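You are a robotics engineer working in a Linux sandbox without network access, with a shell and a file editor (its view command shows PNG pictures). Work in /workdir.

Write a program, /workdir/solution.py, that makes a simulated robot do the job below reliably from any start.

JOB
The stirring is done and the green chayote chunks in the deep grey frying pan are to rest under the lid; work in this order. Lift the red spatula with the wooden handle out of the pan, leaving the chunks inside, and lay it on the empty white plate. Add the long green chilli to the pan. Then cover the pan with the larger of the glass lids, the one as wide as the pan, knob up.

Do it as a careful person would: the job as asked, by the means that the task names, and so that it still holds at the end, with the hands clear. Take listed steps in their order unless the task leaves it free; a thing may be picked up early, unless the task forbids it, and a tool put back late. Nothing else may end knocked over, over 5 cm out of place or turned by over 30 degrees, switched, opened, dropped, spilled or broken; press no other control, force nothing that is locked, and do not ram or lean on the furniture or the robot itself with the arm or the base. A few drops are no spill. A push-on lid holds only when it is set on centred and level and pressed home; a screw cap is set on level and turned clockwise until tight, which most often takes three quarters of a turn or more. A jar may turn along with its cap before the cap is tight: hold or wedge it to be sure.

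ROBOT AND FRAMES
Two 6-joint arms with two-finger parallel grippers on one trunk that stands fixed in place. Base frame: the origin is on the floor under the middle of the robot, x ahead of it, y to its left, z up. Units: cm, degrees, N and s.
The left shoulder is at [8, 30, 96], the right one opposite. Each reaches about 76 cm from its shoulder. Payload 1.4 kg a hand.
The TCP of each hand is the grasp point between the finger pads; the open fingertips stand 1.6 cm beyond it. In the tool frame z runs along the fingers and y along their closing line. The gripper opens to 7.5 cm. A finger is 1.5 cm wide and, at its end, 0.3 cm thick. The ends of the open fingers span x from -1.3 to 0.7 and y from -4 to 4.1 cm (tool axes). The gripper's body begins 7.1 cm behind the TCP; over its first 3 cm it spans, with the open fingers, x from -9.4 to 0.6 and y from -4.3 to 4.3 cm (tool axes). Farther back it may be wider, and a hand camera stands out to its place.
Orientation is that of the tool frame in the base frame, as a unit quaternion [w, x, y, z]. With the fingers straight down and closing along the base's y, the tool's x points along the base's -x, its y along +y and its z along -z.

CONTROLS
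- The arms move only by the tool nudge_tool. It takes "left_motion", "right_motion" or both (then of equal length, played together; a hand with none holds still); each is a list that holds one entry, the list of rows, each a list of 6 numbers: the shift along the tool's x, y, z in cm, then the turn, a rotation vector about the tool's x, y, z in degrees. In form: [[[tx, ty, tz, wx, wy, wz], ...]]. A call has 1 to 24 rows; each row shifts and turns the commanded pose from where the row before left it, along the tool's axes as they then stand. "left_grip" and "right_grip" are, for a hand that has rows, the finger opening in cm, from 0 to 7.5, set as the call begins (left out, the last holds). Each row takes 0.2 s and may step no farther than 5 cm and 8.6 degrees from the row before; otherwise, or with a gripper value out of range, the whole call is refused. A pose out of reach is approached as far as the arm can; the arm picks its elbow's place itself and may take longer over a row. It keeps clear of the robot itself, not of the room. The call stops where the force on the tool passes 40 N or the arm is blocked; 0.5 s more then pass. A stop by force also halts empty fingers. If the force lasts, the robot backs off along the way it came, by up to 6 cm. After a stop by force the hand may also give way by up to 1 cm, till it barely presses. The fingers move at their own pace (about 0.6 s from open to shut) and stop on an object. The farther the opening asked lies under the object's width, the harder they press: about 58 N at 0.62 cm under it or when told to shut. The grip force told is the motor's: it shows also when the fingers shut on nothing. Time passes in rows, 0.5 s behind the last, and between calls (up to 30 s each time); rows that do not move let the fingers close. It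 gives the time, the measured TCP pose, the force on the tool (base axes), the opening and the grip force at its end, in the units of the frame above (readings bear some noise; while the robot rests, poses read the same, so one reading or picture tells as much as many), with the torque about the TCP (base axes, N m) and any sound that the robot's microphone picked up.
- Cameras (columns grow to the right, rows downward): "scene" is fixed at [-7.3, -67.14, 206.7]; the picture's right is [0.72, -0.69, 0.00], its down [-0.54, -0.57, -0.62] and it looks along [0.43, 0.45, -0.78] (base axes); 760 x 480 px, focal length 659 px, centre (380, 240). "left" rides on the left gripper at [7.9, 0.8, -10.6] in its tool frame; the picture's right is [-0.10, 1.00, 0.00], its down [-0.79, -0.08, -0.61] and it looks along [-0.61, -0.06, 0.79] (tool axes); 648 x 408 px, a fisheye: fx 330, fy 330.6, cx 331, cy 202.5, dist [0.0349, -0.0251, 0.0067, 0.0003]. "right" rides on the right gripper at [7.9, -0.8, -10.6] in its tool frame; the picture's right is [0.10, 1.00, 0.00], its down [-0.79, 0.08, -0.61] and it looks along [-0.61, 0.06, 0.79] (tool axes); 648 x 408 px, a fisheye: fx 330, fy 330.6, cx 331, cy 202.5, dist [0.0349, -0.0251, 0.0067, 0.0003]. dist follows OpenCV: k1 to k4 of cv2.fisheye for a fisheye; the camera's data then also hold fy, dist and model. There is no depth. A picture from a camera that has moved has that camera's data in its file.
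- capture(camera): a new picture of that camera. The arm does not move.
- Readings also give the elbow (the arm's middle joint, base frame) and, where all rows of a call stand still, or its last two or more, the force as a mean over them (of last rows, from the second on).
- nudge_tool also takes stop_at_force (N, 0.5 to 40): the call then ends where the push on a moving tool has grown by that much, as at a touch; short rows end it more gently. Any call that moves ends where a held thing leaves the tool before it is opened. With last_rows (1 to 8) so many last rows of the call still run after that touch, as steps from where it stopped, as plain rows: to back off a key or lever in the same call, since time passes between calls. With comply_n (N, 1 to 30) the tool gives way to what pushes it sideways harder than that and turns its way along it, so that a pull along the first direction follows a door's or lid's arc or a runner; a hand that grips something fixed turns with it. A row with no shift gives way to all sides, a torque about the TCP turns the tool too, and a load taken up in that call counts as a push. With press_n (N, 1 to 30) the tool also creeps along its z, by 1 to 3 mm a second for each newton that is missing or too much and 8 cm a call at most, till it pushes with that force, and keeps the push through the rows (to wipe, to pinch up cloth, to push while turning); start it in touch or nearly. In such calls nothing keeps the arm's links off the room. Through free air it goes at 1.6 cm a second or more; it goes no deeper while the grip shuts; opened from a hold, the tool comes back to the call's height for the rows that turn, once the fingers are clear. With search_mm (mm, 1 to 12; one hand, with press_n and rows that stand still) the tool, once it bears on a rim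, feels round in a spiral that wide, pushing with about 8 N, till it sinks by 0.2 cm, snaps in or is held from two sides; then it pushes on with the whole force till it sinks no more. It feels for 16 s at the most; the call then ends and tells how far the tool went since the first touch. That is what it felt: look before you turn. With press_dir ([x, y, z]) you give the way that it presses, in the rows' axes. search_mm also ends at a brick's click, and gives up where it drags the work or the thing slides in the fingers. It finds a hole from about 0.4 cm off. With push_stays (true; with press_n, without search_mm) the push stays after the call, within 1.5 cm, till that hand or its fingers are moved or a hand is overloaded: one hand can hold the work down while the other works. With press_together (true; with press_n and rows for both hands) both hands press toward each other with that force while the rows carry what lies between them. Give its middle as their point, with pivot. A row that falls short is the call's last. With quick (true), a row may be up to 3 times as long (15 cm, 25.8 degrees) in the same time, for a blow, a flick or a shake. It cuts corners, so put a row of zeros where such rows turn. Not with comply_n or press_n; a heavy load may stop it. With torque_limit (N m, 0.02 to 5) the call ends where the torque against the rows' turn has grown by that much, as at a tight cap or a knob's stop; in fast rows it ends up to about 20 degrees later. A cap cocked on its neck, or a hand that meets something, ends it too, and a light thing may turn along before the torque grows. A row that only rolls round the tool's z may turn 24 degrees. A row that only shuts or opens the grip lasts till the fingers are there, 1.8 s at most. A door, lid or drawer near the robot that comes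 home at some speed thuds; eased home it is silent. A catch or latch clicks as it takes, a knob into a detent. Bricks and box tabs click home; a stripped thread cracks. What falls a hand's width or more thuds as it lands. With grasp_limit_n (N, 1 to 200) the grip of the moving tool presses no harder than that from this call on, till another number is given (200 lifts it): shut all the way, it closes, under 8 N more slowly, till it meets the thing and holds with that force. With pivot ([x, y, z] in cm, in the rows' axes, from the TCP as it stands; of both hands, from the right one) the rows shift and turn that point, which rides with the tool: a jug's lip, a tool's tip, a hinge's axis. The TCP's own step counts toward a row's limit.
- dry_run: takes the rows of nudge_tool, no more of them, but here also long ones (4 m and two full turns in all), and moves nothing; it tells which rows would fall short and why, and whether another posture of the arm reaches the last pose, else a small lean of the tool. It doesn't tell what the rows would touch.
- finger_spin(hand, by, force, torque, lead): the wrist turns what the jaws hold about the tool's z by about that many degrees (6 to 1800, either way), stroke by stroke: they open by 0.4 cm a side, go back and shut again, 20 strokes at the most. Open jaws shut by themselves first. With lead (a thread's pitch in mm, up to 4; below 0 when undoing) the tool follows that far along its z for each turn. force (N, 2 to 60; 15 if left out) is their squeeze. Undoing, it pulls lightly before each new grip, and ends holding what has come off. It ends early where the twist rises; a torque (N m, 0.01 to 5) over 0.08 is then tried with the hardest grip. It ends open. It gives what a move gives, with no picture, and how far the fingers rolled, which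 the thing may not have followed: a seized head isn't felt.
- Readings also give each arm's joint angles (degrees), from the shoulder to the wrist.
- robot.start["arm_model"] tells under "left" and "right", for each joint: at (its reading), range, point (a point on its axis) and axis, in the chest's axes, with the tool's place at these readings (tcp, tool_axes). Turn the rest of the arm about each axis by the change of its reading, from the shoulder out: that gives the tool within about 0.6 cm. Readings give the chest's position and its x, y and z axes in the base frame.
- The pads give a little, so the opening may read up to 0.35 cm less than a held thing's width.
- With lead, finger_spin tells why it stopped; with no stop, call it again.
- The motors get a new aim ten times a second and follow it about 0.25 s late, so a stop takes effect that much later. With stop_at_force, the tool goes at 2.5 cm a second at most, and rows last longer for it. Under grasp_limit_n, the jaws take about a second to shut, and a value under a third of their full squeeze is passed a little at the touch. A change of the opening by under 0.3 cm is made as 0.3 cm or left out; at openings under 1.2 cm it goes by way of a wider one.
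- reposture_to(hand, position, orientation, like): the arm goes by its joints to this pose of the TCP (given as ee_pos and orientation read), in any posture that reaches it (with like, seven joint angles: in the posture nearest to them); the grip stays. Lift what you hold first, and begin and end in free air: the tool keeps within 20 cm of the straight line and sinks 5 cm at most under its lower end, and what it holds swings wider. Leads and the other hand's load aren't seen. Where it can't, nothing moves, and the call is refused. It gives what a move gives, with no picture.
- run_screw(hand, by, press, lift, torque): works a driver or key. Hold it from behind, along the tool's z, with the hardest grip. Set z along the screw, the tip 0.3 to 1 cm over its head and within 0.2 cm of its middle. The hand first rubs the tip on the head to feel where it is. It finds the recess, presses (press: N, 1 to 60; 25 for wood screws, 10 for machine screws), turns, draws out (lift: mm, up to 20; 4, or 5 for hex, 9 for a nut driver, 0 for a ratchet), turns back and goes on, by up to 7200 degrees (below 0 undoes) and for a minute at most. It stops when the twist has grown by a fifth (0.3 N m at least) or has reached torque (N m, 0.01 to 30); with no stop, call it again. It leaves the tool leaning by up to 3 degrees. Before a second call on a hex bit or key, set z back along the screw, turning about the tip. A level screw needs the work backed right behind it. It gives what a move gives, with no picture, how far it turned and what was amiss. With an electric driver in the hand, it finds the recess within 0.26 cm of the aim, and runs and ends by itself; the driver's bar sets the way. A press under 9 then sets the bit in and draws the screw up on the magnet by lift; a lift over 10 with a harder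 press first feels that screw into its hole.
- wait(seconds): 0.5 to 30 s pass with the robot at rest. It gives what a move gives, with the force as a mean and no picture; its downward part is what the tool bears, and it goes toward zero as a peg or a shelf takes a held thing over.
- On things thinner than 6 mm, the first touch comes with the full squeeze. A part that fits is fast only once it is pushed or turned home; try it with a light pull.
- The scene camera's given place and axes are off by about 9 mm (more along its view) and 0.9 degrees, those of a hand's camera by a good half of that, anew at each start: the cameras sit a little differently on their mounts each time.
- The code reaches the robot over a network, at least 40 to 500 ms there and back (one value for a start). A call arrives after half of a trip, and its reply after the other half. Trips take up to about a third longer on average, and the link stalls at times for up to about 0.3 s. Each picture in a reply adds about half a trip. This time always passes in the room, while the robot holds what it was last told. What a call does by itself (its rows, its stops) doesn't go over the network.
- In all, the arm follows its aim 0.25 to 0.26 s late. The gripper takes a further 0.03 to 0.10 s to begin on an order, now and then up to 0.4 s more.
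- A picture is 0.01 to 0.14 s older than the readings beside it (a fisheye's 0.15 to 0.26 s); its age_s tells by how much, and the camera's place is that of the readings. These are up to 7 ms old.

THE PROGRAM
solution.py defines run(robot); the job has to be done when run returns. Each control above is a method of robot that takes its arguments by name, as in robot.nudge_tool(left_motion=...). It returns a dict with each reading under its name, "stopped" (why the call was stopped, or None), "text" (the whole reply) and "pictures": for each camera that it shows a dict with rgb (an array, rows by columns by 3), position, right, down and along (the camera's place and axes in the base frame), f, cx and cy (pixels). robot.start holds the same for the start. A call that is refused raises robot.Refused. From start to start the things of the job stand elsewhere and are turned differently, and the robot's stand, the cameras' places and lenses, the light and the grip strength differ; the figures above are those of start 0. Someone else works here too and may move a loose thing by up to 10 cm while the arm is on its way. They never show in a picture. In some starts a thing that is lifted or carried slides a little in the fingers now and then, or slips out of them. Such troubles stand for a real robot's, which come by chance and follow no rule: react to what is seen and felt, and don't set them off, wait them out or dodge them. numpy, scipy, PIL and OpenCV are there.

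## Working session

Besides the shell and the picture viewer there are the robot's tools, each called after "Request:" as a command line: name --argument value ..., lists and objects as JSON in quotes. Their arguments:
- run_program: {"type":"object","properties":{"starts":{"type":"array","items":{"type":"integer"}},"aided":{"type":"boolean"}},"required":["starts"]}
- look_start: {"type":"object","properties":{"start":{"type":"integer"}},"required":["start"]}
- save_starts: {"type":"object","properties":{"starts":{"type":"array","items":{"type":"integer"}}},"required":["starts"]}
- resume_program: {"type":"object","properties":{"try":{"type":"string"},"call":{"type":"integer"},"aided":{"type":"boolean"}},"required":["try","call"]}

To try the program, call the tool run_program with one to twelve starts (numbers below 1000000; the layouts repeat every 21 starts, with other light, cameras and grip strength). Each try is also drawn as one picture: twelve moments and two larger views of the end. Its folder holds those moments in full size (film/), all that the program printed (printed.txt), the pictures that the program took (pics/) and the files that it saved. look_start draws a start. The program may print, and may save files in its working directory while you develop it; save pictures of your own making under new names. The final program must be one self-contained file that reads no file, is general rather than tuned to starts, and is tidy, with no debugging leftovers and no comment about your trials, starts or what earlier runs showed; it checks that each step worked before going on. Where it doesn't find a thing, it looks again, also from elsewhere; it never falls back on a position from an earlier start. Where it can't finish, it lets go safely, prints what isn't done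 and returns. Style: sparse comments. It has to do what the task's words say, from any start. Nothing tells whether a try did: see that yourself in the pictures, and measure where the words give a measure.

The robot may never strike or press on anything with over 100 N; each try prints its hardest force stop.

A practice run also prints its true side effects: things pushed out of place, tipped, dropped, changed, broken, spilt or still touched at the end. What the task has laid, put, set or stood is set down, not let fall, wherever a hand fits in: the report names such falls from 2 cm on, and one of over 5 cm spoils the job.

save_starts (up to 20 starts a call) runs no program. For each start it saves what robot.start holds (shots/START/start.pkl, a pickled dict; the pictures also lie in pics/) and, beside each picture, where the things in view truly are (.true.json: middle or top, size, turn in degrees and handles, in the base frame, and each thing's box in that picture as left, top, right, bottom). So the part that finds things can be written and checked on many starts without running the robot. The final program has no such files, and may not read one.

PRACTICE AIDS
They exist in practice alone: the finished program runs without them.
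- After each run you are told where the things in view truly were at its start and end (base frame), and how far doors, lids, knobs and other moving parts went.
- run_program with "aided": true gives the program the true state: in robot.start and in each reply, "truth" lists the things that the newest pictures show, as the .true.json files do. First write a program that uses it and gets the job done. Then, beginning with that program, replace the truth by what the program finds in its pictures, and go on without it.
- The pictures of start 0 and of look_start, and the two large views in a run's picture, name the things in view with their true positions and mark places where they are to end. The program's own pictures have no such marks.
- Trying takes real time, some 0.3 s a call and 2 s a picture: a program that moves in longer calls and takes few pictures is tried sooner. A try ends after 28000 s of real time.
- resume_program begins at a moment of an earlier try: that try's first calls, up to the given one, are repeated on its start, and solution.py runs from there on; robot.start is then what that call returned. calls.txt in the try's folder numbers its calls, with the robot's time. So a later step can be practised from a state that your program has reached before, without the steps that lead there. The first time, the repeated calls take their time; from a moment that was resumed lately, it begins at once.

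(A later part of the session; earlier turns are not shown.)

```bash
cd /workdir && ls && ls src dev runs && cat src/a_core.py
```

```text
dev
pics
runs
shots
solution.py
src
start0
dev:
V.pkl
ba.py
base.py
caltest.py
cam.py
gauge.npy
kin.py
m0.png
m12.png
m18.png
m6.png
map.pkl
model.py
model2.py
model3.py
mont.py
reach.py
reach2.py
sag.py
tips.py
z.png

runs:
003_start0
004_start0
004_start16
004_start3
005_start16
005_start3
005_start5
005_start8
006_start0
006_start20
007_start20
008_start1
008_start3
008_start4

src:
a_core.py
aided.py
exp.py
z_dev.py
"""Spatula onto the plate, chilli into the pan, large lid onto the pan. Units: cm, degrees, N."""
import itertools

import cv2
import numpy as np
from scipy.optimize import least_squares
from scipy.spatial.transform import Rotation

UP = np.array([0.0, 0.0, 1.0])

# The robot
SIGN = {"left": 1, "right": -1}
UPPER_ARM, FOREARM, WRIST_LINK, ELBOW_ZERO = 26.4, 25.22, 7.39, 13.75
WRIST_TO_TCP = np.array([4.38, 0.0, 16.65])
JOINT_MIN = np.array([-148, -88, 26, -88, 2, -118])
JOINT_MAX = np.array([173, 118, 175, 88, 178, 118])
AIM_MIN = JOINT_MIN - [0, 0, 7, 0, 0, 0]
READY = np.array([0.0, -5, 75, 80, 90, 0])
PARKED = np.array([-8.0, -25, 82, 80, 90, 0])
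OPEN = 7.5
SEEN_TIPS, SEEN_TIP_SPREAD = np.array([0.68, 0.0, 1.28]), 7.7
OFFSET_MEAN = np.array([0, 0.4, 0, 0.5, 0, 0, 0, 0, 0, 0, 0, 0])
OFFSET_SPREAD = np.array([0.3, 0.3, 0.3, 3, 1.5, 3, 0.3, 0.3, 0.3, 0.2, 0.2, 0.2])

# The things; heights are above the thing's foot
PAN_RADIUS, PAN_HEIGHT, FOOD_HEIGHT = 14.3, 7.8, 4.3
LID_RADIUS, LID_RIM_HEIGHT, LID_SEAT = 14.5, 0.9, 7.2
KNOB_RADIUS, KNOB_HEIGHT = 2.2, 6.6
PLATE_RADIUS, PLATE_HEIGHT = 9.95, 1.9
SPATULA_LENGTH, BLADE_MIDDLE = 31.2, 4.0


class Unfinished(Exception):
    """A step of the job could not be done."""


# ---------------------------------------------------------------- geometry

def unit(v):
    v = np.asarray(v, float)
    return v / np.maximum(np.linalg.norm(v, axis=-1, keepdims=True), 1e-9)


def cross(a, b):
    return np.array([a[1] * b[2] - a[2] * b[1], a[2] * b[0] - a[0] * b[2], a[0] * b[1] - a[1] * b[0]])


def rotation(vector):
    return cv2.Rodrigues(np.radians(np.asarray(vector, float)))[0]


def rotation_vector(matrix):
    return Rotation.from_matrix(matrix).as_rotvec(degrees=True)


def heading(yaw):
    return np.array([np.cos(np.radians(yaw)), np.sin(np.radians(yaw)), 0.0])


def yaw_of(v):
    return np.degrees(np.arctan2(v[1], v[0]))


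def apart(a, b):
    """Distance as seen from above."""
    return np.linalg.norm(np.asarray(a)[..., :2] - np.asarray(b)[..., :2], axis=-1)


def at_height(point, z):
    return np.array([point[0], point[1], z])


def attitude(yaw, lean, roll=0.0):
    """Tool axes with the fingers leaning from straight down toward yaw, then rolled about that heading."""
    return rotation([0, 0, yaw]) @ rotation([roll, 0, 0]) @ rotation([0, -lean, 0]) @ np.diag([-1.0, 1, -1])


def between(a, b, share):
    return a[0] + share * (b[0] - a[0]), a[1] @ rotation(share * rotation_vector(a[1].T @ b[1]))


def shoulder(side):
    return np.array([6.0, 30.0 * SIGN[side], 96.0])


def forward(side, q):
    sign = SIGN[side]
    out = heading(-sign * q[0])
    normal = cross(UP, out)
    upper, fore, link = (out * np.sin(a) + UP * np.cos(a)
                         for a in np.radians([q[1], q[1] + q[2] - ELBOW_ZERO, q[1] + q[2] + q[3]]))
    wrist = shoulder(side) + 2 * out + UPPER_ARM * upper + FOREARM * fore + WRIST_LINK * link
    swing = np.radians(sign * (q[4] - 90))
    z = link * np.cos(swing) + normal * np.sin(swing)
    x = rotation(-sign * q[5] * z) @ cross(normal, link)
    axes = np.column_stack([x, cross(z, x), z])
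    return wrist + axes @ WRIST_TO_TCP, axes


def inverse(side, position, axes):
    sign = SIGN[side]
    wrist = position - axes @ WRIST_TO_TCP - shoulder(side)
    out = heading(yaw_of(wrist))
    normal = cross(UP, out)
    x, z = axes[:, 0], axes[:, 2]
    link = unit(z - normal * (z @ normal))
    span = wrist - WRIST_LINK * link - 2 * out
    bend = np.arccos(np.clip((span @ span - UPPER_ARM ** 2 - FOREARM ** 2) / (2 * UPPER_ARM * FOREARM), -1, 1))
    lift = np.arctan2(span @ out, span[2]) - np.arctan2(FOREARM * np.sin(bend), UPPER_ARM + FOREARM * np.cos(bend))
    pitch = np.arctan2(link @ out, link[2]) % (2 * np.pi) - lift - bend
    level = cross(normal, link)
    roll = np.arctan2(cross(level, x) @ z, level @ x)
    angles = np.degrees([0, lift, bend, pitch, sign * np.arcsin(z @ normal), -sign * roll])
    return angles + [-sign * yaw_of(wrist), 0, ELBOW_ZERO, -ELBOW_ZERO, 90, 0]


def joint_margin(q):
    return min((q - JOINT_MIN).min(), (JOINT_MAX - q).min())


def hand_spheres(gap):
    """Spheres (x, y, z, radius; tool frame) that cover the fingers, the gripper and its camera."""
    spheres = [[8.4, 0, -11.2, 2.4], [4, 0, -13, 1.2], [-4.4, 0, -13, 4.0], [-4.4, 0, -18, 4.0]]
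    for s in (-1, 1):
        spheres += [[x, s * (gap / 2 + 0.15), 1.4, 0.2] for x in (-1.0, 0.5)]
        spheres += [[x, s * (gap / 2 + 0.6), -2.0, 0.6] for x in (-2.8, -0.5)]
        spheres += [[x, s * (gap / 2 + 1.0), -5.5, 1.0] for x in (-5.5, -1.5)]
        spheres += [[x, s * 3.3, -8.1, 1.0] for x in (-8.4, -5.7, -3.0, -0.4)]
    return np.array(spheres)


def lowest_point(pose):
    spheres = hand_spheres(OPEN)
    return (pose[0][2] + spheres[:, :3] @ pose[1][2] - spheres[:, 3]).min()


# ---------------------------------------------------------------- cameras

class View:
    """A picture with its lens and the best known place of its camera."""

    def __init__(self, picture, arm=None):
        self.rgb = np.ascontiguousarray(picture["rgb"], np.uint8)
        self.grey = cv2.cvtColor(self.rgb, cv2.COLOR_RGB2GRAY)
        self.eye = np.array(picture["position"], float)
        self.axes = Rotation.from_matrix(np.column_stack([picture[k] for k in ("right", "down", "along")])).as_matrix()
        self.focal = np.array([picture["f"], picture.get("fy", picture["f"])], float)
        self.centre = np.array([picture["cx"], picture["cy"]], float)
        self.fisheye = np.r_[np.asarray(picture["dist"])[::-1], 1] if picture.get("model") == "fisheye" else None
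        self.free = np.full(self.grey.shape, 255, np.uint8)
        self.arm = arm
        if arm:
            tool = self.axes @ arm.mount_axes.T
            self.joints = inverse(arm.side, self.eye - tool @ arm.mount, tool)
            self.gap = arm.gap
            self.relocate()

    def relocate(self):
        self.eye, self.axes = self.arm.camera_at(self.joints)
        position, axes = self.arm.pose_at(self.joints)
        half = self.gap / 2
        finger = np.array([[0.9, half - 0.2, 1.6], [0.9, half + 0.5, 1.6], [-1.3, half - 0.2, 1.6],
                           [-1.3, half + 4.2, -6.0], [-2.0, half + 3.0, -8.5], [-7.0, half - 0.2, -7.1]])
        body = np.array([[x, y, z] for x, z in ((-0.6, -6.0), (0.6, -10.5)) for y in (-5.5, 0, 5.5)])
        self.free[:] = 255
        for part in (finger, finger * [1, -1, 1], body):
            outline = cv2.convexHull(self.project(position + part @ axes.T).astype(np.int32))
            cv2.fillConvexPoly(self.free, outline, 0)

    def project(self, points):
        local = (np.asarray(points, float) - self.eye) @ self.axes
        if self.fisheye is None:
            return local[..., :2] / np.maximum(local[..., 2:], 1e-3) * self.focal + self.centre
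        angle = np.arctan2(np.hypot(local[..., 0], local[..., 1]), local[..., 2])
        radius = angle * np.polyval(self.fisheye, np.minimum(angle, 1.5) ** 2)
        return unit(local[..., :2]) * radius[..., None] * self.focal + self.centre

    def local_rays(self, pixels):
        flat = (np.asarray(pixels, float) - self.centre) / self.focal
        if self.fisheye is None:
            return unit(np.concatenate([flat, np.ones_like(flat[..., :1])], -1))
        angle = radius = np.linalg.norm(flat, axis=-1, keepdims=True)
        for _ in range(6):
            angle = radius / np.polyval(self.fisheye, angle ** 2)
        return np.concatenate([unit(flat) * np.sin(angle), np.cos(angle)], -1)

    def rays(self, pixels):
        return self.local_rays(pixels) @ self.axes.T

    def on_level(self, pixels, z):
        rays = self.rays(pixels)
        return self.eye + rays * (z - self.eye[2]) / np.minimum(rays[..., 2:], -1e-3)

    def sample(self, image, points):
        """The image's values at a 2-D array of points in the room; zero outside the picture."""
        pixels = np.clip(self.project(points), -1e4, 1e4).astype(np.float32)
        return cv2.remap(image, pixels, None, cv2.INTER_LINEAR)

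    def sees(self, points):
        return self.sample(self.free, points) == 255


def find_fingertips(greys):
    """Pixels of the open fingertips: what stays dark in all of a hand's pictures."""
    finger = np.s_[250:300, 195:230]
    bright = np.max([cv2.GaussianBlur(g, (0, 0), 0.7) / (np.median(g[finger]) + 40.0) for g in greys], axis=0)
    tips = []
    for columns, seed in ((slice(205, 290), (280, 212)), (slice(375, 460), (280, 452))):
        level = 0.6 * np.median(bright[finger]) + 0.4 * np.median(bright[105:140, columns])
        dark = cv2.morphologyEx((bright < level).astype(np.uint8), cv2.MORPH_OPEN, np.ones((3, 3)))
        labels = cv2.connectedComponents(dark)[1]
        blob = labels[:, columns] == labels[seed]
        row = np.argmax(blob.any(axis=1))
        if not dark[seed] or not 115 < row < 215:
            return None
        tips.append([columns.start + np.nonzero(blob[row:row + 4])[1].mean(), row - 0.5])
    return np.array(tips)


def match_features(views):
    """For each pair of views that overlap: their indices and the rays to the spots that both show."""
    sift = cv2.SIFT_create(1200, contrastThreshold=0.02)
    features = {}
    for i, view in enumerate(views):
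        spots, looks = sift.detectAndCompute(view.grey, cv2.erode(view.free, np.ones((25, 25))))
        if len(spots) > 20:
            rays = view.local_rays(np.array([s.pt for s in spots]) - 0.25)
            features[i] = rays, np.sqrt(looks / looks.sum(axis=1, keepdims=True))
    pairs = []
    for i, j in itertools.combinations(features, 2):
        cost = 1 - features[i][1] @ features[j][1].T
        best, two = cost.argmin(axis=1), np.partition(cost, 1, axis=1)[:, :2]
        good = (two[:, 0] < 0.6 * two[:, 1]) & (cost.argmin(axis=0)[best] == np.arange(len(best)))
        a, b = features[i][0][good], features[j][0][best[good]]
        if len(a) < 15 or np.linalg.norm(views[i].eye - views[j].eye) < 3:
            continue
        fits = cv2.findEssentialMat(a[:, :2] / a[:, 2:], b[:, :2] / b[:, 2:], np.eye(3), cv2.RANSAC, 0.999, 0.006)[1]
        if fits is not None and fits.sum() >= 12:
            pairs.append((i, j, a[fits[:, 0] > 0], b[fits[:, 0] > 0]))
    return pairs


def calibrate(arms, views):
    """Fit the arms' offsets so that the hand pictures agree. Tells whether they do, for each arm."""
    for arm in arms:
        arm.fit_mount([v for v in views if v.arm is arm])
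    pairs = match_features(views)

    def misses():
        cameras = [v.arm.camera_at(v.joints) for v in views]
        for i, j, a, b in pairs:
            base = unit(cameras[j][0] - cameras[i][0])
            a, b = a @ cameras[i][1].T, b @ cameras[j][1].T
            scale = np.sqrt(2.01 - (a @ base) ** 2 - (b @ base) ** 2)
            yield np.cross(a, b) @ base / scale * views[i].focal[0]

    def residuals(x, tolerance):
        for arm, part in zip(arms, x.reshape(len(arms), -1)):
            arm.set_offsets(OFFSET_MEAN + OFFSET_SPREAD * part)
        softened = [np.sign(e) * tolerance * np.sqrt(np.log1p((e / tolerance) ** 2) * 12 / (len(e) + 20))
                    for e in misses()]
        return np.concatenate(softened + [x])

    x = np.zeros(len(arms) * len(OFFSET_MEAN))
    for tolerance in (15, 4, 1.2):
        x = least_squares(residuals, x, args=(tolerance,), max_nfev=12).x
    residuals(x, 1)
    for view in views:
        view.relocate()
    agreeing = [pair for pair, e in zip(pairs, misses()) if np.median(np.abs(e)) < 1.5]
    return all(sum(arm in (views[i].arm, views[j].arm) for i, j, _, _ in agreeing) >= 4 for arm in arms)


# ---------------------------------------------------------------- arms

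class Arm:
    """One arm. Poses are (position, axes) of the true TCP: the readings corrected by the fitted offsets."""

    def __init__(self, robot, side):
        self.robot, self.side = robot, side
        self.read(robot.start)
        self.home = self.aim = self.joints
        self.sag = np.zeros(6)
        self.first_view = View(robot.start["pictures"][side])
        axes = np.array(robot.start["arm_model"][side]["tool_axes"]).T
        self.mount = axes.T @ (self.first_view.eye - self.reading[0])
        self.mount_axes = Rotation.from_matrix(axes.T @ self.first_view.axes).as_matrix()
        self.camera_to_tips = SEEN_TIPS - self.mount
        self.set_offsets(OFFSET_MEAN)

    def read(self, reply):
        w, x, y, z = reply[self.side + "_orientation"]
        self.reading = np.array(reply[self.side + "_ee_pos"], float), Rotation.from_quat([x, y, z, w]).as_matrix()
        self.joints = inverse(self.side, *self.reading)
        self.gap = reply[self.side + "_finger_gap"]
        self.force = np.array(reply[self.side + "_contact_force"], float)

    def fit_mount(self, views):
        tips = find_fingertips([v.grey for v in [self.first_view] + views])
        if tips is None:
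            return
        rays = self.first_view.local_rays(tips) @ self.mount_axes.T
        depths = np.linalg.lstsq(np.column_stack([-rays[0], rays[1]]), [0, SEEN_TIP_SPREAD, 0], rcond=None)[0]
        points = rays * depths[:, None]
        level = np.linalg.norm(points[1] - points[0] - [0, SEEN_TIP_SPREAD, 0]) < 0.35
        if level and np.linalg.norm(self.mount + points.mean(axis=0) - SEEN_TIPS) < 2.2:
            self.camera_to_tips = points.mean(axis=0)

    def set_offsets(self, offsets):
        self.joint_offsets, self.mount_turn = offsets[:6], rotation(offsets[6:9])
        self.shift = forward(self.side, self.home)[0] - forward(self.side, self.home + offsets[:6])[0] + offsets[9:]

    def pose_at(self, joints):
        position, axes = forward(self.side, joints + self.joint_offsets)
        return position + self.shift, axes

    def camera_at(self, joints):
        position, axes = self.pose_at(joints)
        return (position + axes @ (SEEN_TIPS - self.mount_turn @ self.camera_to_tips),
                axes @ self.mount_turn @ self.mount_axes)

    def joints_for(self, position, axes):
        return inverse(self.side, position - self.shift, axes) - self.joint_offsets

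    def reaches(self, position, axes, margin=3):
        return joint_margin(self.joints_for(position, axes)) >= margin

    @property
    def pose(self):
        return self.pose_at(self.joints)

    def follow(self, path, grip=None, rest=0, **options):
        """Run through the postures of path, one a row. Tells whether it went without a stop."""
        aims = [self.aim] + [np.clip(q - self.sag, AIM_MIN, JOINT_MAX) for q in path]
        poses = [forward(self.side, q) for q in aims + aims[-1:] * rest]
        rows = [np.r_[a[1].T @ (b[0] - a[0]), rotation_vector(a[1].T @ b[1])].tolist()
                for a, b in zip(poses, poses[1:])]
        if grip is not None:
            options[self.side + "_grip"] = float(grip)
        for first in range(0, len(rows), 24):
            reply = self.robot.nudge_tool(**{self.side + "_motion": [rows[first:first + 24]]}, **options)
            self.read(reply)
            if reply["stopped"] or "out of reach" in reply["text"]:
                self.aim, self.sag = self.joints, np.zeros(6)
                return False
        # The next move makes up for what load and friction have left over.
        self.aim = aims[-1]
        self.sag = 0.4 * self.sag + 0.6 * (self.joints - self.aim)
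        return True

    def eased(self, posture, speed):
        """Postures along posture(0..1) that start and end gently and move at most speed cm a row."""
        fine = [forward(self.side, posture(s)) for s in np.linspace(0, 1, 9)]
        steps = max(max(np.linalg.norm(b[0] - a[0]), np.linalg.norm(rotation_vector(a[1].T @ b[1])) / 1.9)
                    for a, b in zip(fine, fine[1:])) * 8 / speed
        pace = np.ones(1) if steps < 0.4 else np.r_[0.4, np.ones(int(np.ceil(max(steps - 0.8, 0)))), 0.4]
        return [posture(s) for s in np.cumsum(pace) / pace.sum()]

    def swing(self, joints, speed=4.0, **options):
        start = self.aim + self.sag
        return self.follow(self.eased(lambda s: start + s * (joints - start), speed), **options)

    def move(self, position, axes=None, speed=2.5, **options):
        start = self.pose_at(self.aim + self.sag)
        goal = np.asarray(position, float), start[1] if axes is None else axes

        def posture(share):
            return np.clip(self.joints_for(*between(start, goal, share)), AIM_MIN, JOINT_MAX)

        return self.follow(self.eased(posture, speed), **options)

    def settle(self, position, axes, tolerance=0.25, tries=4, **options):
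        for _ in range(tries):
            if not self.move(position, axes, **options):
                return False
            if np.linalg.norm(self.pose[0] - position) < tolerance:
                break
        return True

    def relax(self):
        """Stop bearing a load: aim at the posture that the arm has."""
        start, goal, self.sag = self.aim, self.joints, np.zeros(6)
        self.follow(self.eased(lambda s: start + s * (goal - start), 0.8))
        self.sag = np.zeros(6)

    def grip(self, opening, force=200, rows=5):
        self.follow([], grip=opening, rest=rows, grasp_limit_n=force)

    def capture(self):
        # Pictures lag behind the readings, so the arm first comes to rest.
        self.read(self.robot.wait(seconds=0.5))
        return View(self.robot.capture(camera=self.side)["pictures"][self.side], self)

    def viewpoint(self, target, distance, floor, twist=None, bearing=0.0, slant=0.0):
        """The posture that shows the target, from as near the wanted direction and wrist twist as it can."""
        eye = SEEN_TIPS - self.camera_to_tips
        sight = unit([0, 0, 7] - eye)
        across = unit(cross(sight, [0, 1, 0]))
        frame = np.column_stack([sight, across, cross(sight, across)])
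        outward = yaw_of(target - shoulder(self.side))
        best, least = None, np.inf
        for tilt, side in itertools.product(range(5, 80, 5), range(-60, 61, 20)):
            cost = abs(tilt - slant) + 0.1 * abs(side - bearing)
            if cost >= least:
                continue
            gaze = rotation([0, 0, outward + side]) @ rotation([0, 90 - tilt, 0])
            for spin in range(0, 360, 10):
                axes = gaze @ rotation([spin, 0, 0]) @ frame.T
                position = target - distance * gaze[:, 0] - axes @ eye
                q = self.joints_for(position, axes)
                total = cost + (0.03 * np.abs(q - self.joints).sum() if twist is None else 0.5 * abs(q[5] - twist))
                if total < least and joint_margin(q) > 3 and lowest_point((position, axes)) > floor:
                    best, least = q, total
        return best
```

```bash
cd /workdir && cat src/aided.py src/z_dev.py dev/mont.py
```

```text
def run(robot):
    T=robot.T
    L,R=Arm(robot,'left'),Arm(robot,'right')
    def get(k):
        robot.capture(camera='scene'); return T[k]
    def panc(): t=T['pan']; return at_height(np.array(t['centre'])-9.4*heading(t['yaw']),90)
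    for a in (L,R):
        a.move([min(a.pose[0][0],32),a.pose[0][1],101],speed=4); a.swing(PARKED)
    get('pan'); pan=panc(); views=[]
    for a in (L,R):
        for tw,d in ((110,42),(110,28),(55,38),(0,42),(-55,30),(-110,40)):
            a.swing(a.viewpoint(pan+6*UP,d,104,tw)); views.append(a.capture())
        if a is L:
            a.swing(a.viewpoint(np.array(T['lid']['centre']),40,104)); views.append(a.capture()); a.swing(READY)
    dbg('cal',calibrate([L,R],views),L.joint_offsets,R.joint_offsets)
    R.swing(R.viewpoint(np.array(T['plate']['centre'])+[0,10,0],40,104)); R.capture()
    # spatula
    t=get('spatula'); c=np.array(t['centre']); d=unit(np.array(t['handles'][0])-c); g=c-3*d+.1*UP; yaw=yaw_of(d)
    for roll in range(0,-60,-2):
        A=attitude(yaw,38,roll)
        if R.reaches(g+2*UP,A): break
    dbg('spatula',g,roll)
    R.swing(R.joints_for(g+[-4,-3,8],A),grip=5); R.capture()
    R.move(g-4*A[:,2]); R.capture(); R.settle(g,A,speed=1.2); dbg('at',R.pose[0]); R.capture(); R.grip(0,7,8); R.capture()
    R.move(g+[-.5,0,2],A,speed=1); R.move(g+[-5,-3,8],A,speed=1.5); R.grip(0,30,4); R.capture(); L.capture(); t=get('spatula')
    P,B=R.pose; c=np.array(t['centre']); d=unit(np.array(t['handles'][0])-c); cl,dl=B.T@(c-P),B.T@d
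    dbg('inhand',cl,dl)
    pl=np.array(T['plate']['centre'])
    yl=unit(np.array([0,1.,0])-dl*dl[1]); F=np.c_[dl,yl,np.cross(dl,yl)]
    for yw in (-45,-35,-25,-15,0):
        h=heading(yw); A=np.c_[h,np.cross(UP,h),UP]@F.T; p=at_height(pl+3.5*h,92.6)-A@cl
        if R.reaches(p+4*UP,A): break
    dbg('lay',yw,p,R.joints_for(p,A))
    R.move(p+[-4,0,10],A); R.move(p+3*UP,A); R.capture(); L.capture(); get('spatula')
    for z in (1.5,.8,.3,0,-.3): R.move(p+z*UP,A,speed=1)
    R.grip(4.5); R.move(p+[-3,0,10]); R.capture()
    # chilli
    R.swing(R.viewpoint(np.array(T['chilli']['centre']),30,104)); R.capture()
    t=get('chilli'); g=at_height(t['centre'],91.7)
    for lean in range(10,60,2):
        A=attitude(t['yaw'],lean,8)
        if R.reaches(g,A) and R.reaches(g+[-3,0,11],A): break
    dbg('chilli',lean)
    R.swing(R.joints_for(g+[-3,-1,11],A),grip=4.2); R.capture(); R.move(g+3*UP); R.capture(); R.settle(g,A,speed=1); dbg('at',R.pose[0]); R.capture(); R.grip(0,12,7); R.capture()
    R.move(g+[-2,-1,10],speed=1.5); R.capture()
    pan=panc(); yw=yaw_of(pan-shoulder('right')); p=pan-4*heading(yw)+6*UP
    for lean in range(lean,70,2):
        A=attitude(yw,lean)
        if R.reaches(p+3*UP,A): break
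    dbg('chilli in',lean)
    R.move(p+7*UP-2*heading(yw),A); R.capture()
    for z in (2,1,.5,0): R.move(p+z*UP,A,speed=1)
    get('chilli'); R.grip(3.5,200); R.move(p+9*UP-3*heading(yw)); R.capture()
    R.swing(R.viewpoint(pan+8*UP,40,104,-110,slant=45)); R.capture()
    # lid
    k=np.array(get('lid')['handles'][0]); pan=panc(); seat=pan+(LID_SEAT+KNOB_HEIGHT)*UP
    y0,y1=yaw_of(k-shoulder('left')),yaw_of(pan-shoulder('left'))
    for lean in range(30,70,2):
        if L.reaches(seat+3.5*UP,attitude(y1,lean)): break
    dbg('lid',lean); A=attitude(y0,lean); B=attitude(y1,lean)
    L.swing(L.joints_for(k+8*UP-5*heading(y0),A)); L.capture(); L.move(k+3.5*UP-1*heading(y0)); L.capture(); L.settle(k,A,speed=1); dbg('at',L.pose[0]); L.capture(); L.grip(0,200,6); L.capture()
    L.move(k+2*UP,A,speed=1); L.move(k+4*UP,A,speed=1); L.settle(k+11*UP-2*heading(y0),A,.7,speed=1.5); L.capture(); L.move(seat+3.5*UP,B,speed=2); L.settle(seat+2*UP,B); dbg('at',L.pose[0],seat); L.capture(); R.capture(); get('lid')
    for off in ((0,0),(.6,0),(0,1.0),(-1.5,0)):
        t=get('lid'); e=at_height(np.array(t['centre'])-L.pose[0],0); s=seat-e+[*off,0]; dbg('OFF',off,e)
        for z in (1.5,.7,0,-.7): L.move(s+z*UP,B,speed=1)
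        L.relax(); R.capture(); L.grip(7.5); t=get('lid'); dbg('RES',np.array(t['centre'])-panc(),t['tilt'],t['foot_top_z'])
        if off[0]<-1: break
        L.settle(np.array(t['handles'][0]),B); L.grip(0,200,6); L.settle(seat+2*UP,B,.4,5,speed=1)
    L.move(seat+4*UP-3*heading(y1)); L.swing(READY); R.capture(); L.capture(); get('lid')


# ---------------------------------------------------------------- DEV
import pickle, sys, traceback, time
np.set_printoptions(linewidth=200, suppress=True, precision=2)
LOG = []
DBG = []
def dbg(*a):
    DBG.append(' '.join(str(x) for x in a))
def short_truth(r):
    return {t['name'].split()[-1]: t for t in r.get('truth', []) if 'chunk' not in t['name'] and 'foot_top_z' in t and 'yaw' in t}
class Spy:
    def __init__(s, robot):
        s.r = robot; s.start = robot.start; s.Refused = robot.Refused; s.n = 0; s.T = short_truth(robot.start); LOG.append(('start', {}, robot.start))
    def __getattr__(s, name):
        def call(**kw):
            r = getattr(s.r, name)(**kw); s.n += 1
            LOG.append((name, kw, r))
            ch = ''
            for k, t in short_truth(r).items():
                o = s.T.get(k)
                if o is None or np.abs(np.subtract(o['centre'], t['centre'])).max() > .11 or o['tilt'] != t['tilt'] or o['yaw'] != t['yaw']:
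                    ch += f" | {k} {t['centre']} y{t['yaw']:.0f} t{t['tilt']} z{t['foot_top_z'][0]}"; s.T[k] = t
            if name == 'nudge_tool':
                sd = 'left' if 'left_motion' in kw else 'right'
                extra = [l for l in r['text'].split('\n') if not l.startswith(('left_', 'right_', 'chest', 't:')) and 'joints allow' not in l]
                dbg(f"  #{s.n} t{r['t']} {sd[0]}{len(kw[sd+'_motion'][0])}", r[sd+'_ee_pos'], 'F', np.round(r[sd+'_contact_force']).astype(int), 'g', r[sd+'_finger_gap'], round(r[sd+'_grip_force']), *extra, ch)
            elif ch or name == 'capture':
                dbg(f'  #{s.n}', name, kw.get('camera', ''), ch)
            return r
        return call
_run = run
def run(robot):
    t0 = time.process_time()
    try:
        _run(Spy(robot))
    except Exception:
        dbg(traceback.format_exc()); raise
    finally:
        dbg('cpu', time.process_time() - t0)
        open('dbg.txt', 'w').write('\n'.join(DBG) + '\n'); pickle.dump(LOG, open('log.pkl', 'wb'))
import sys,glob,cv2,numpy as np,os
def mont(files,out,cols=3,w=520):
    ims=[]
    for f in files:
        im=cv2.imread(f) if isinstance(f,str) else f
        im=cv2.resize(im,(w,int(w*408/648)),interpolation=cv2.INTER_AREA)
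        if isinstance(f,str): cv2.putText(im,os.path.basename(f)[:-4],(5,18),0,.6,(0,0,255),2)
        ims.append(im)
    while len(ims)%cols: ims.append(ims[0]*0)
    cv2.imwrite(out,np.vstack([np.hstack(ims[i:i+cols]) for i in range(0,len(ims),cols)]))
if __name__=='__main__':
    mont(sys.argv[3:],'/workdir/dev/z.png',int(sys.argv[1]),int(sys.argv[2]))
```

```bash
cd /workdir && ls runs/008_start1/pics | head -80 && python dev/mont.py 4 480 $(ls runs/008_start1/pics/*_left.png runs/008_start1/pics/*_right.png | sort | head -24)
```

```text
000_left.json
000_left.png
000_right.json
000_right.png
000_scene.json
000_scene.png
006_scene.json
006_scene.png
010_left.json
010_left.png
013_left.json
013_left.png
017_left.json
017_left.png
021_left.json
021_left.png
024_left.json
024_left.png
028_left.json
028_left.png
031_left.json
031_left.png
037_right.json
037_right.png
040_right.json
040_right.png
044_right.json
044_right.png
048_right.json
048_right.png
051_right.json
051_right.png
055_right.json
055_right.png
059_right.json
059_right.png
060_scene.json
060_scene.png
063_right.json
063_right.png
067_right.json
067_right.png
073_right.json
073_right.png
077_right.json
077_right.png
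083_right.json
083_right.png
085_left.json
085_left.png
086_scene.json
086_scene.png
092_right.json
092_right.png
095_left.json
095_left.png
096_scene.json
096_scene.png
106_right.json
106_right.png
110_right.json
110_right.png
111_scene.json
111_scene.png
114_right.json
114_right.png
118_right.json
118_right.png
122_right.json
122_right.png
126_right.json
126_right.png
129_right.json
129_right.png
133_right.json
133_right.png
138_scene.json
138_scene.png
142_right.json
142_right.png
```

View /workdir/dev/z.png

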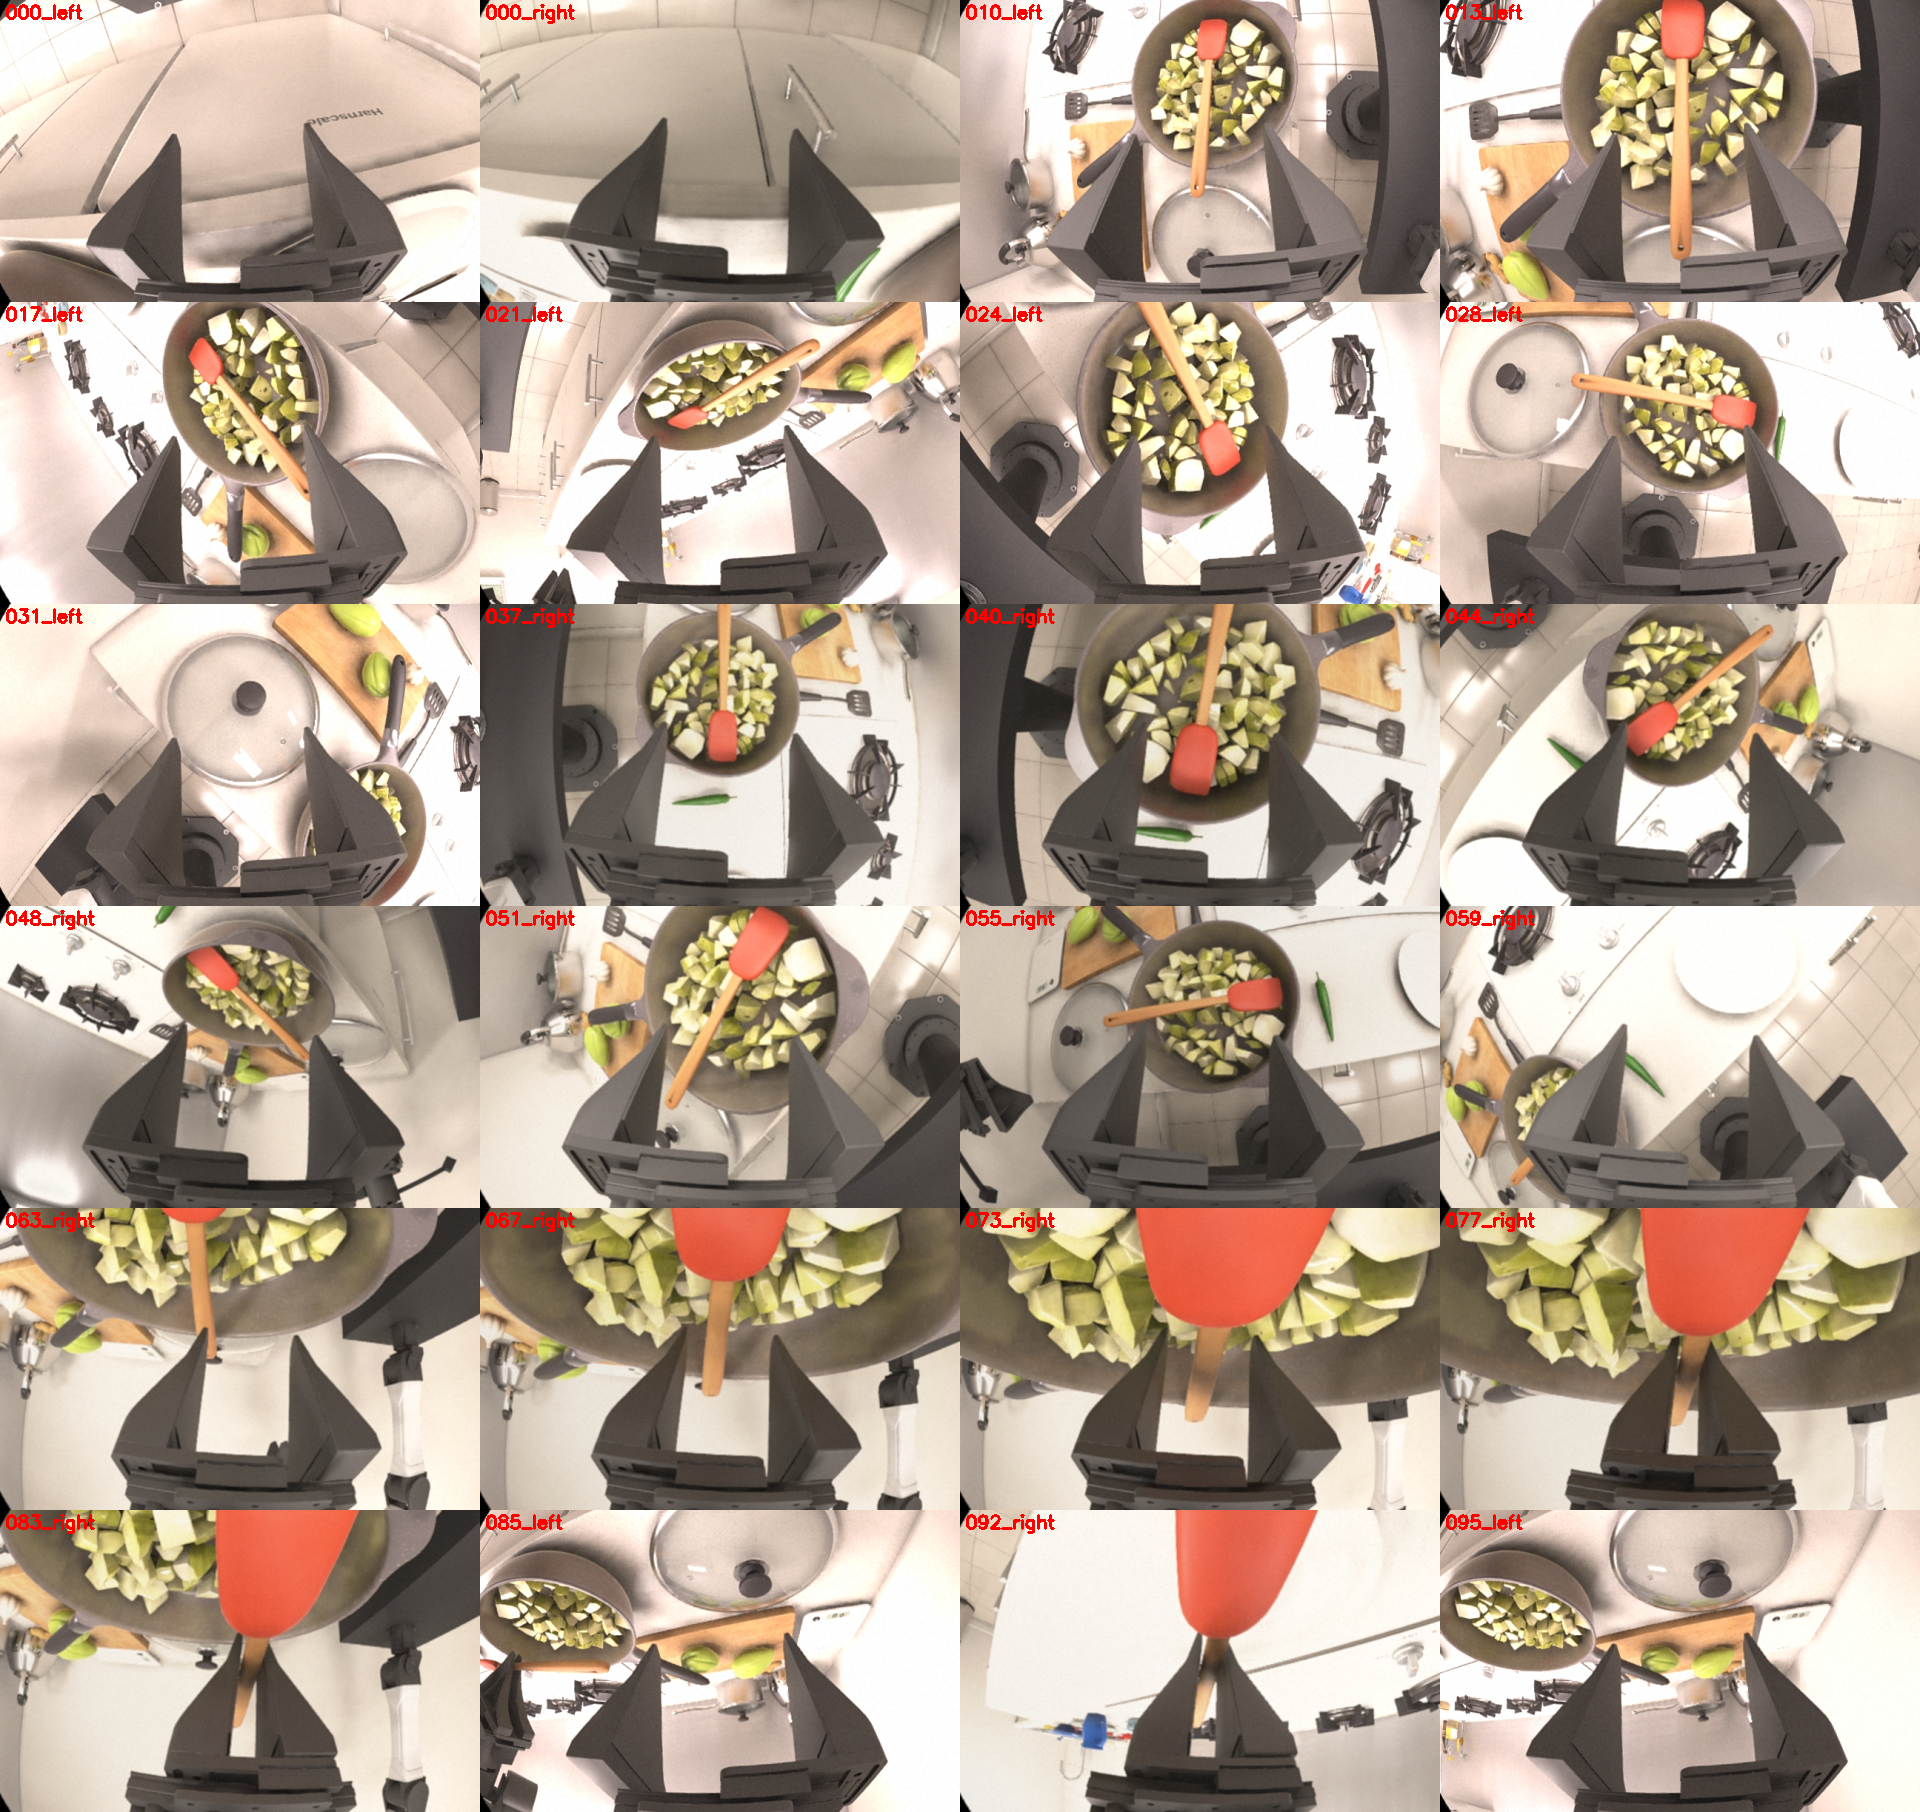

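```bash
cd /workdir && python dev/mont.py 4 400 $(ls runs/008_start1/pics/*_left.png runs/008_start1/pics/*_right.png | sort | tail -n +25 | head -20) && cp dev/z.png dev/z1.png && python dev/mont.py 5 380 $(for i in $(seq 0 19); do cp shots/$i/pics/*scene*.png /tmp/s$i.png; echo /tmp/s$i.png; done)
```

```text
(no output)
```

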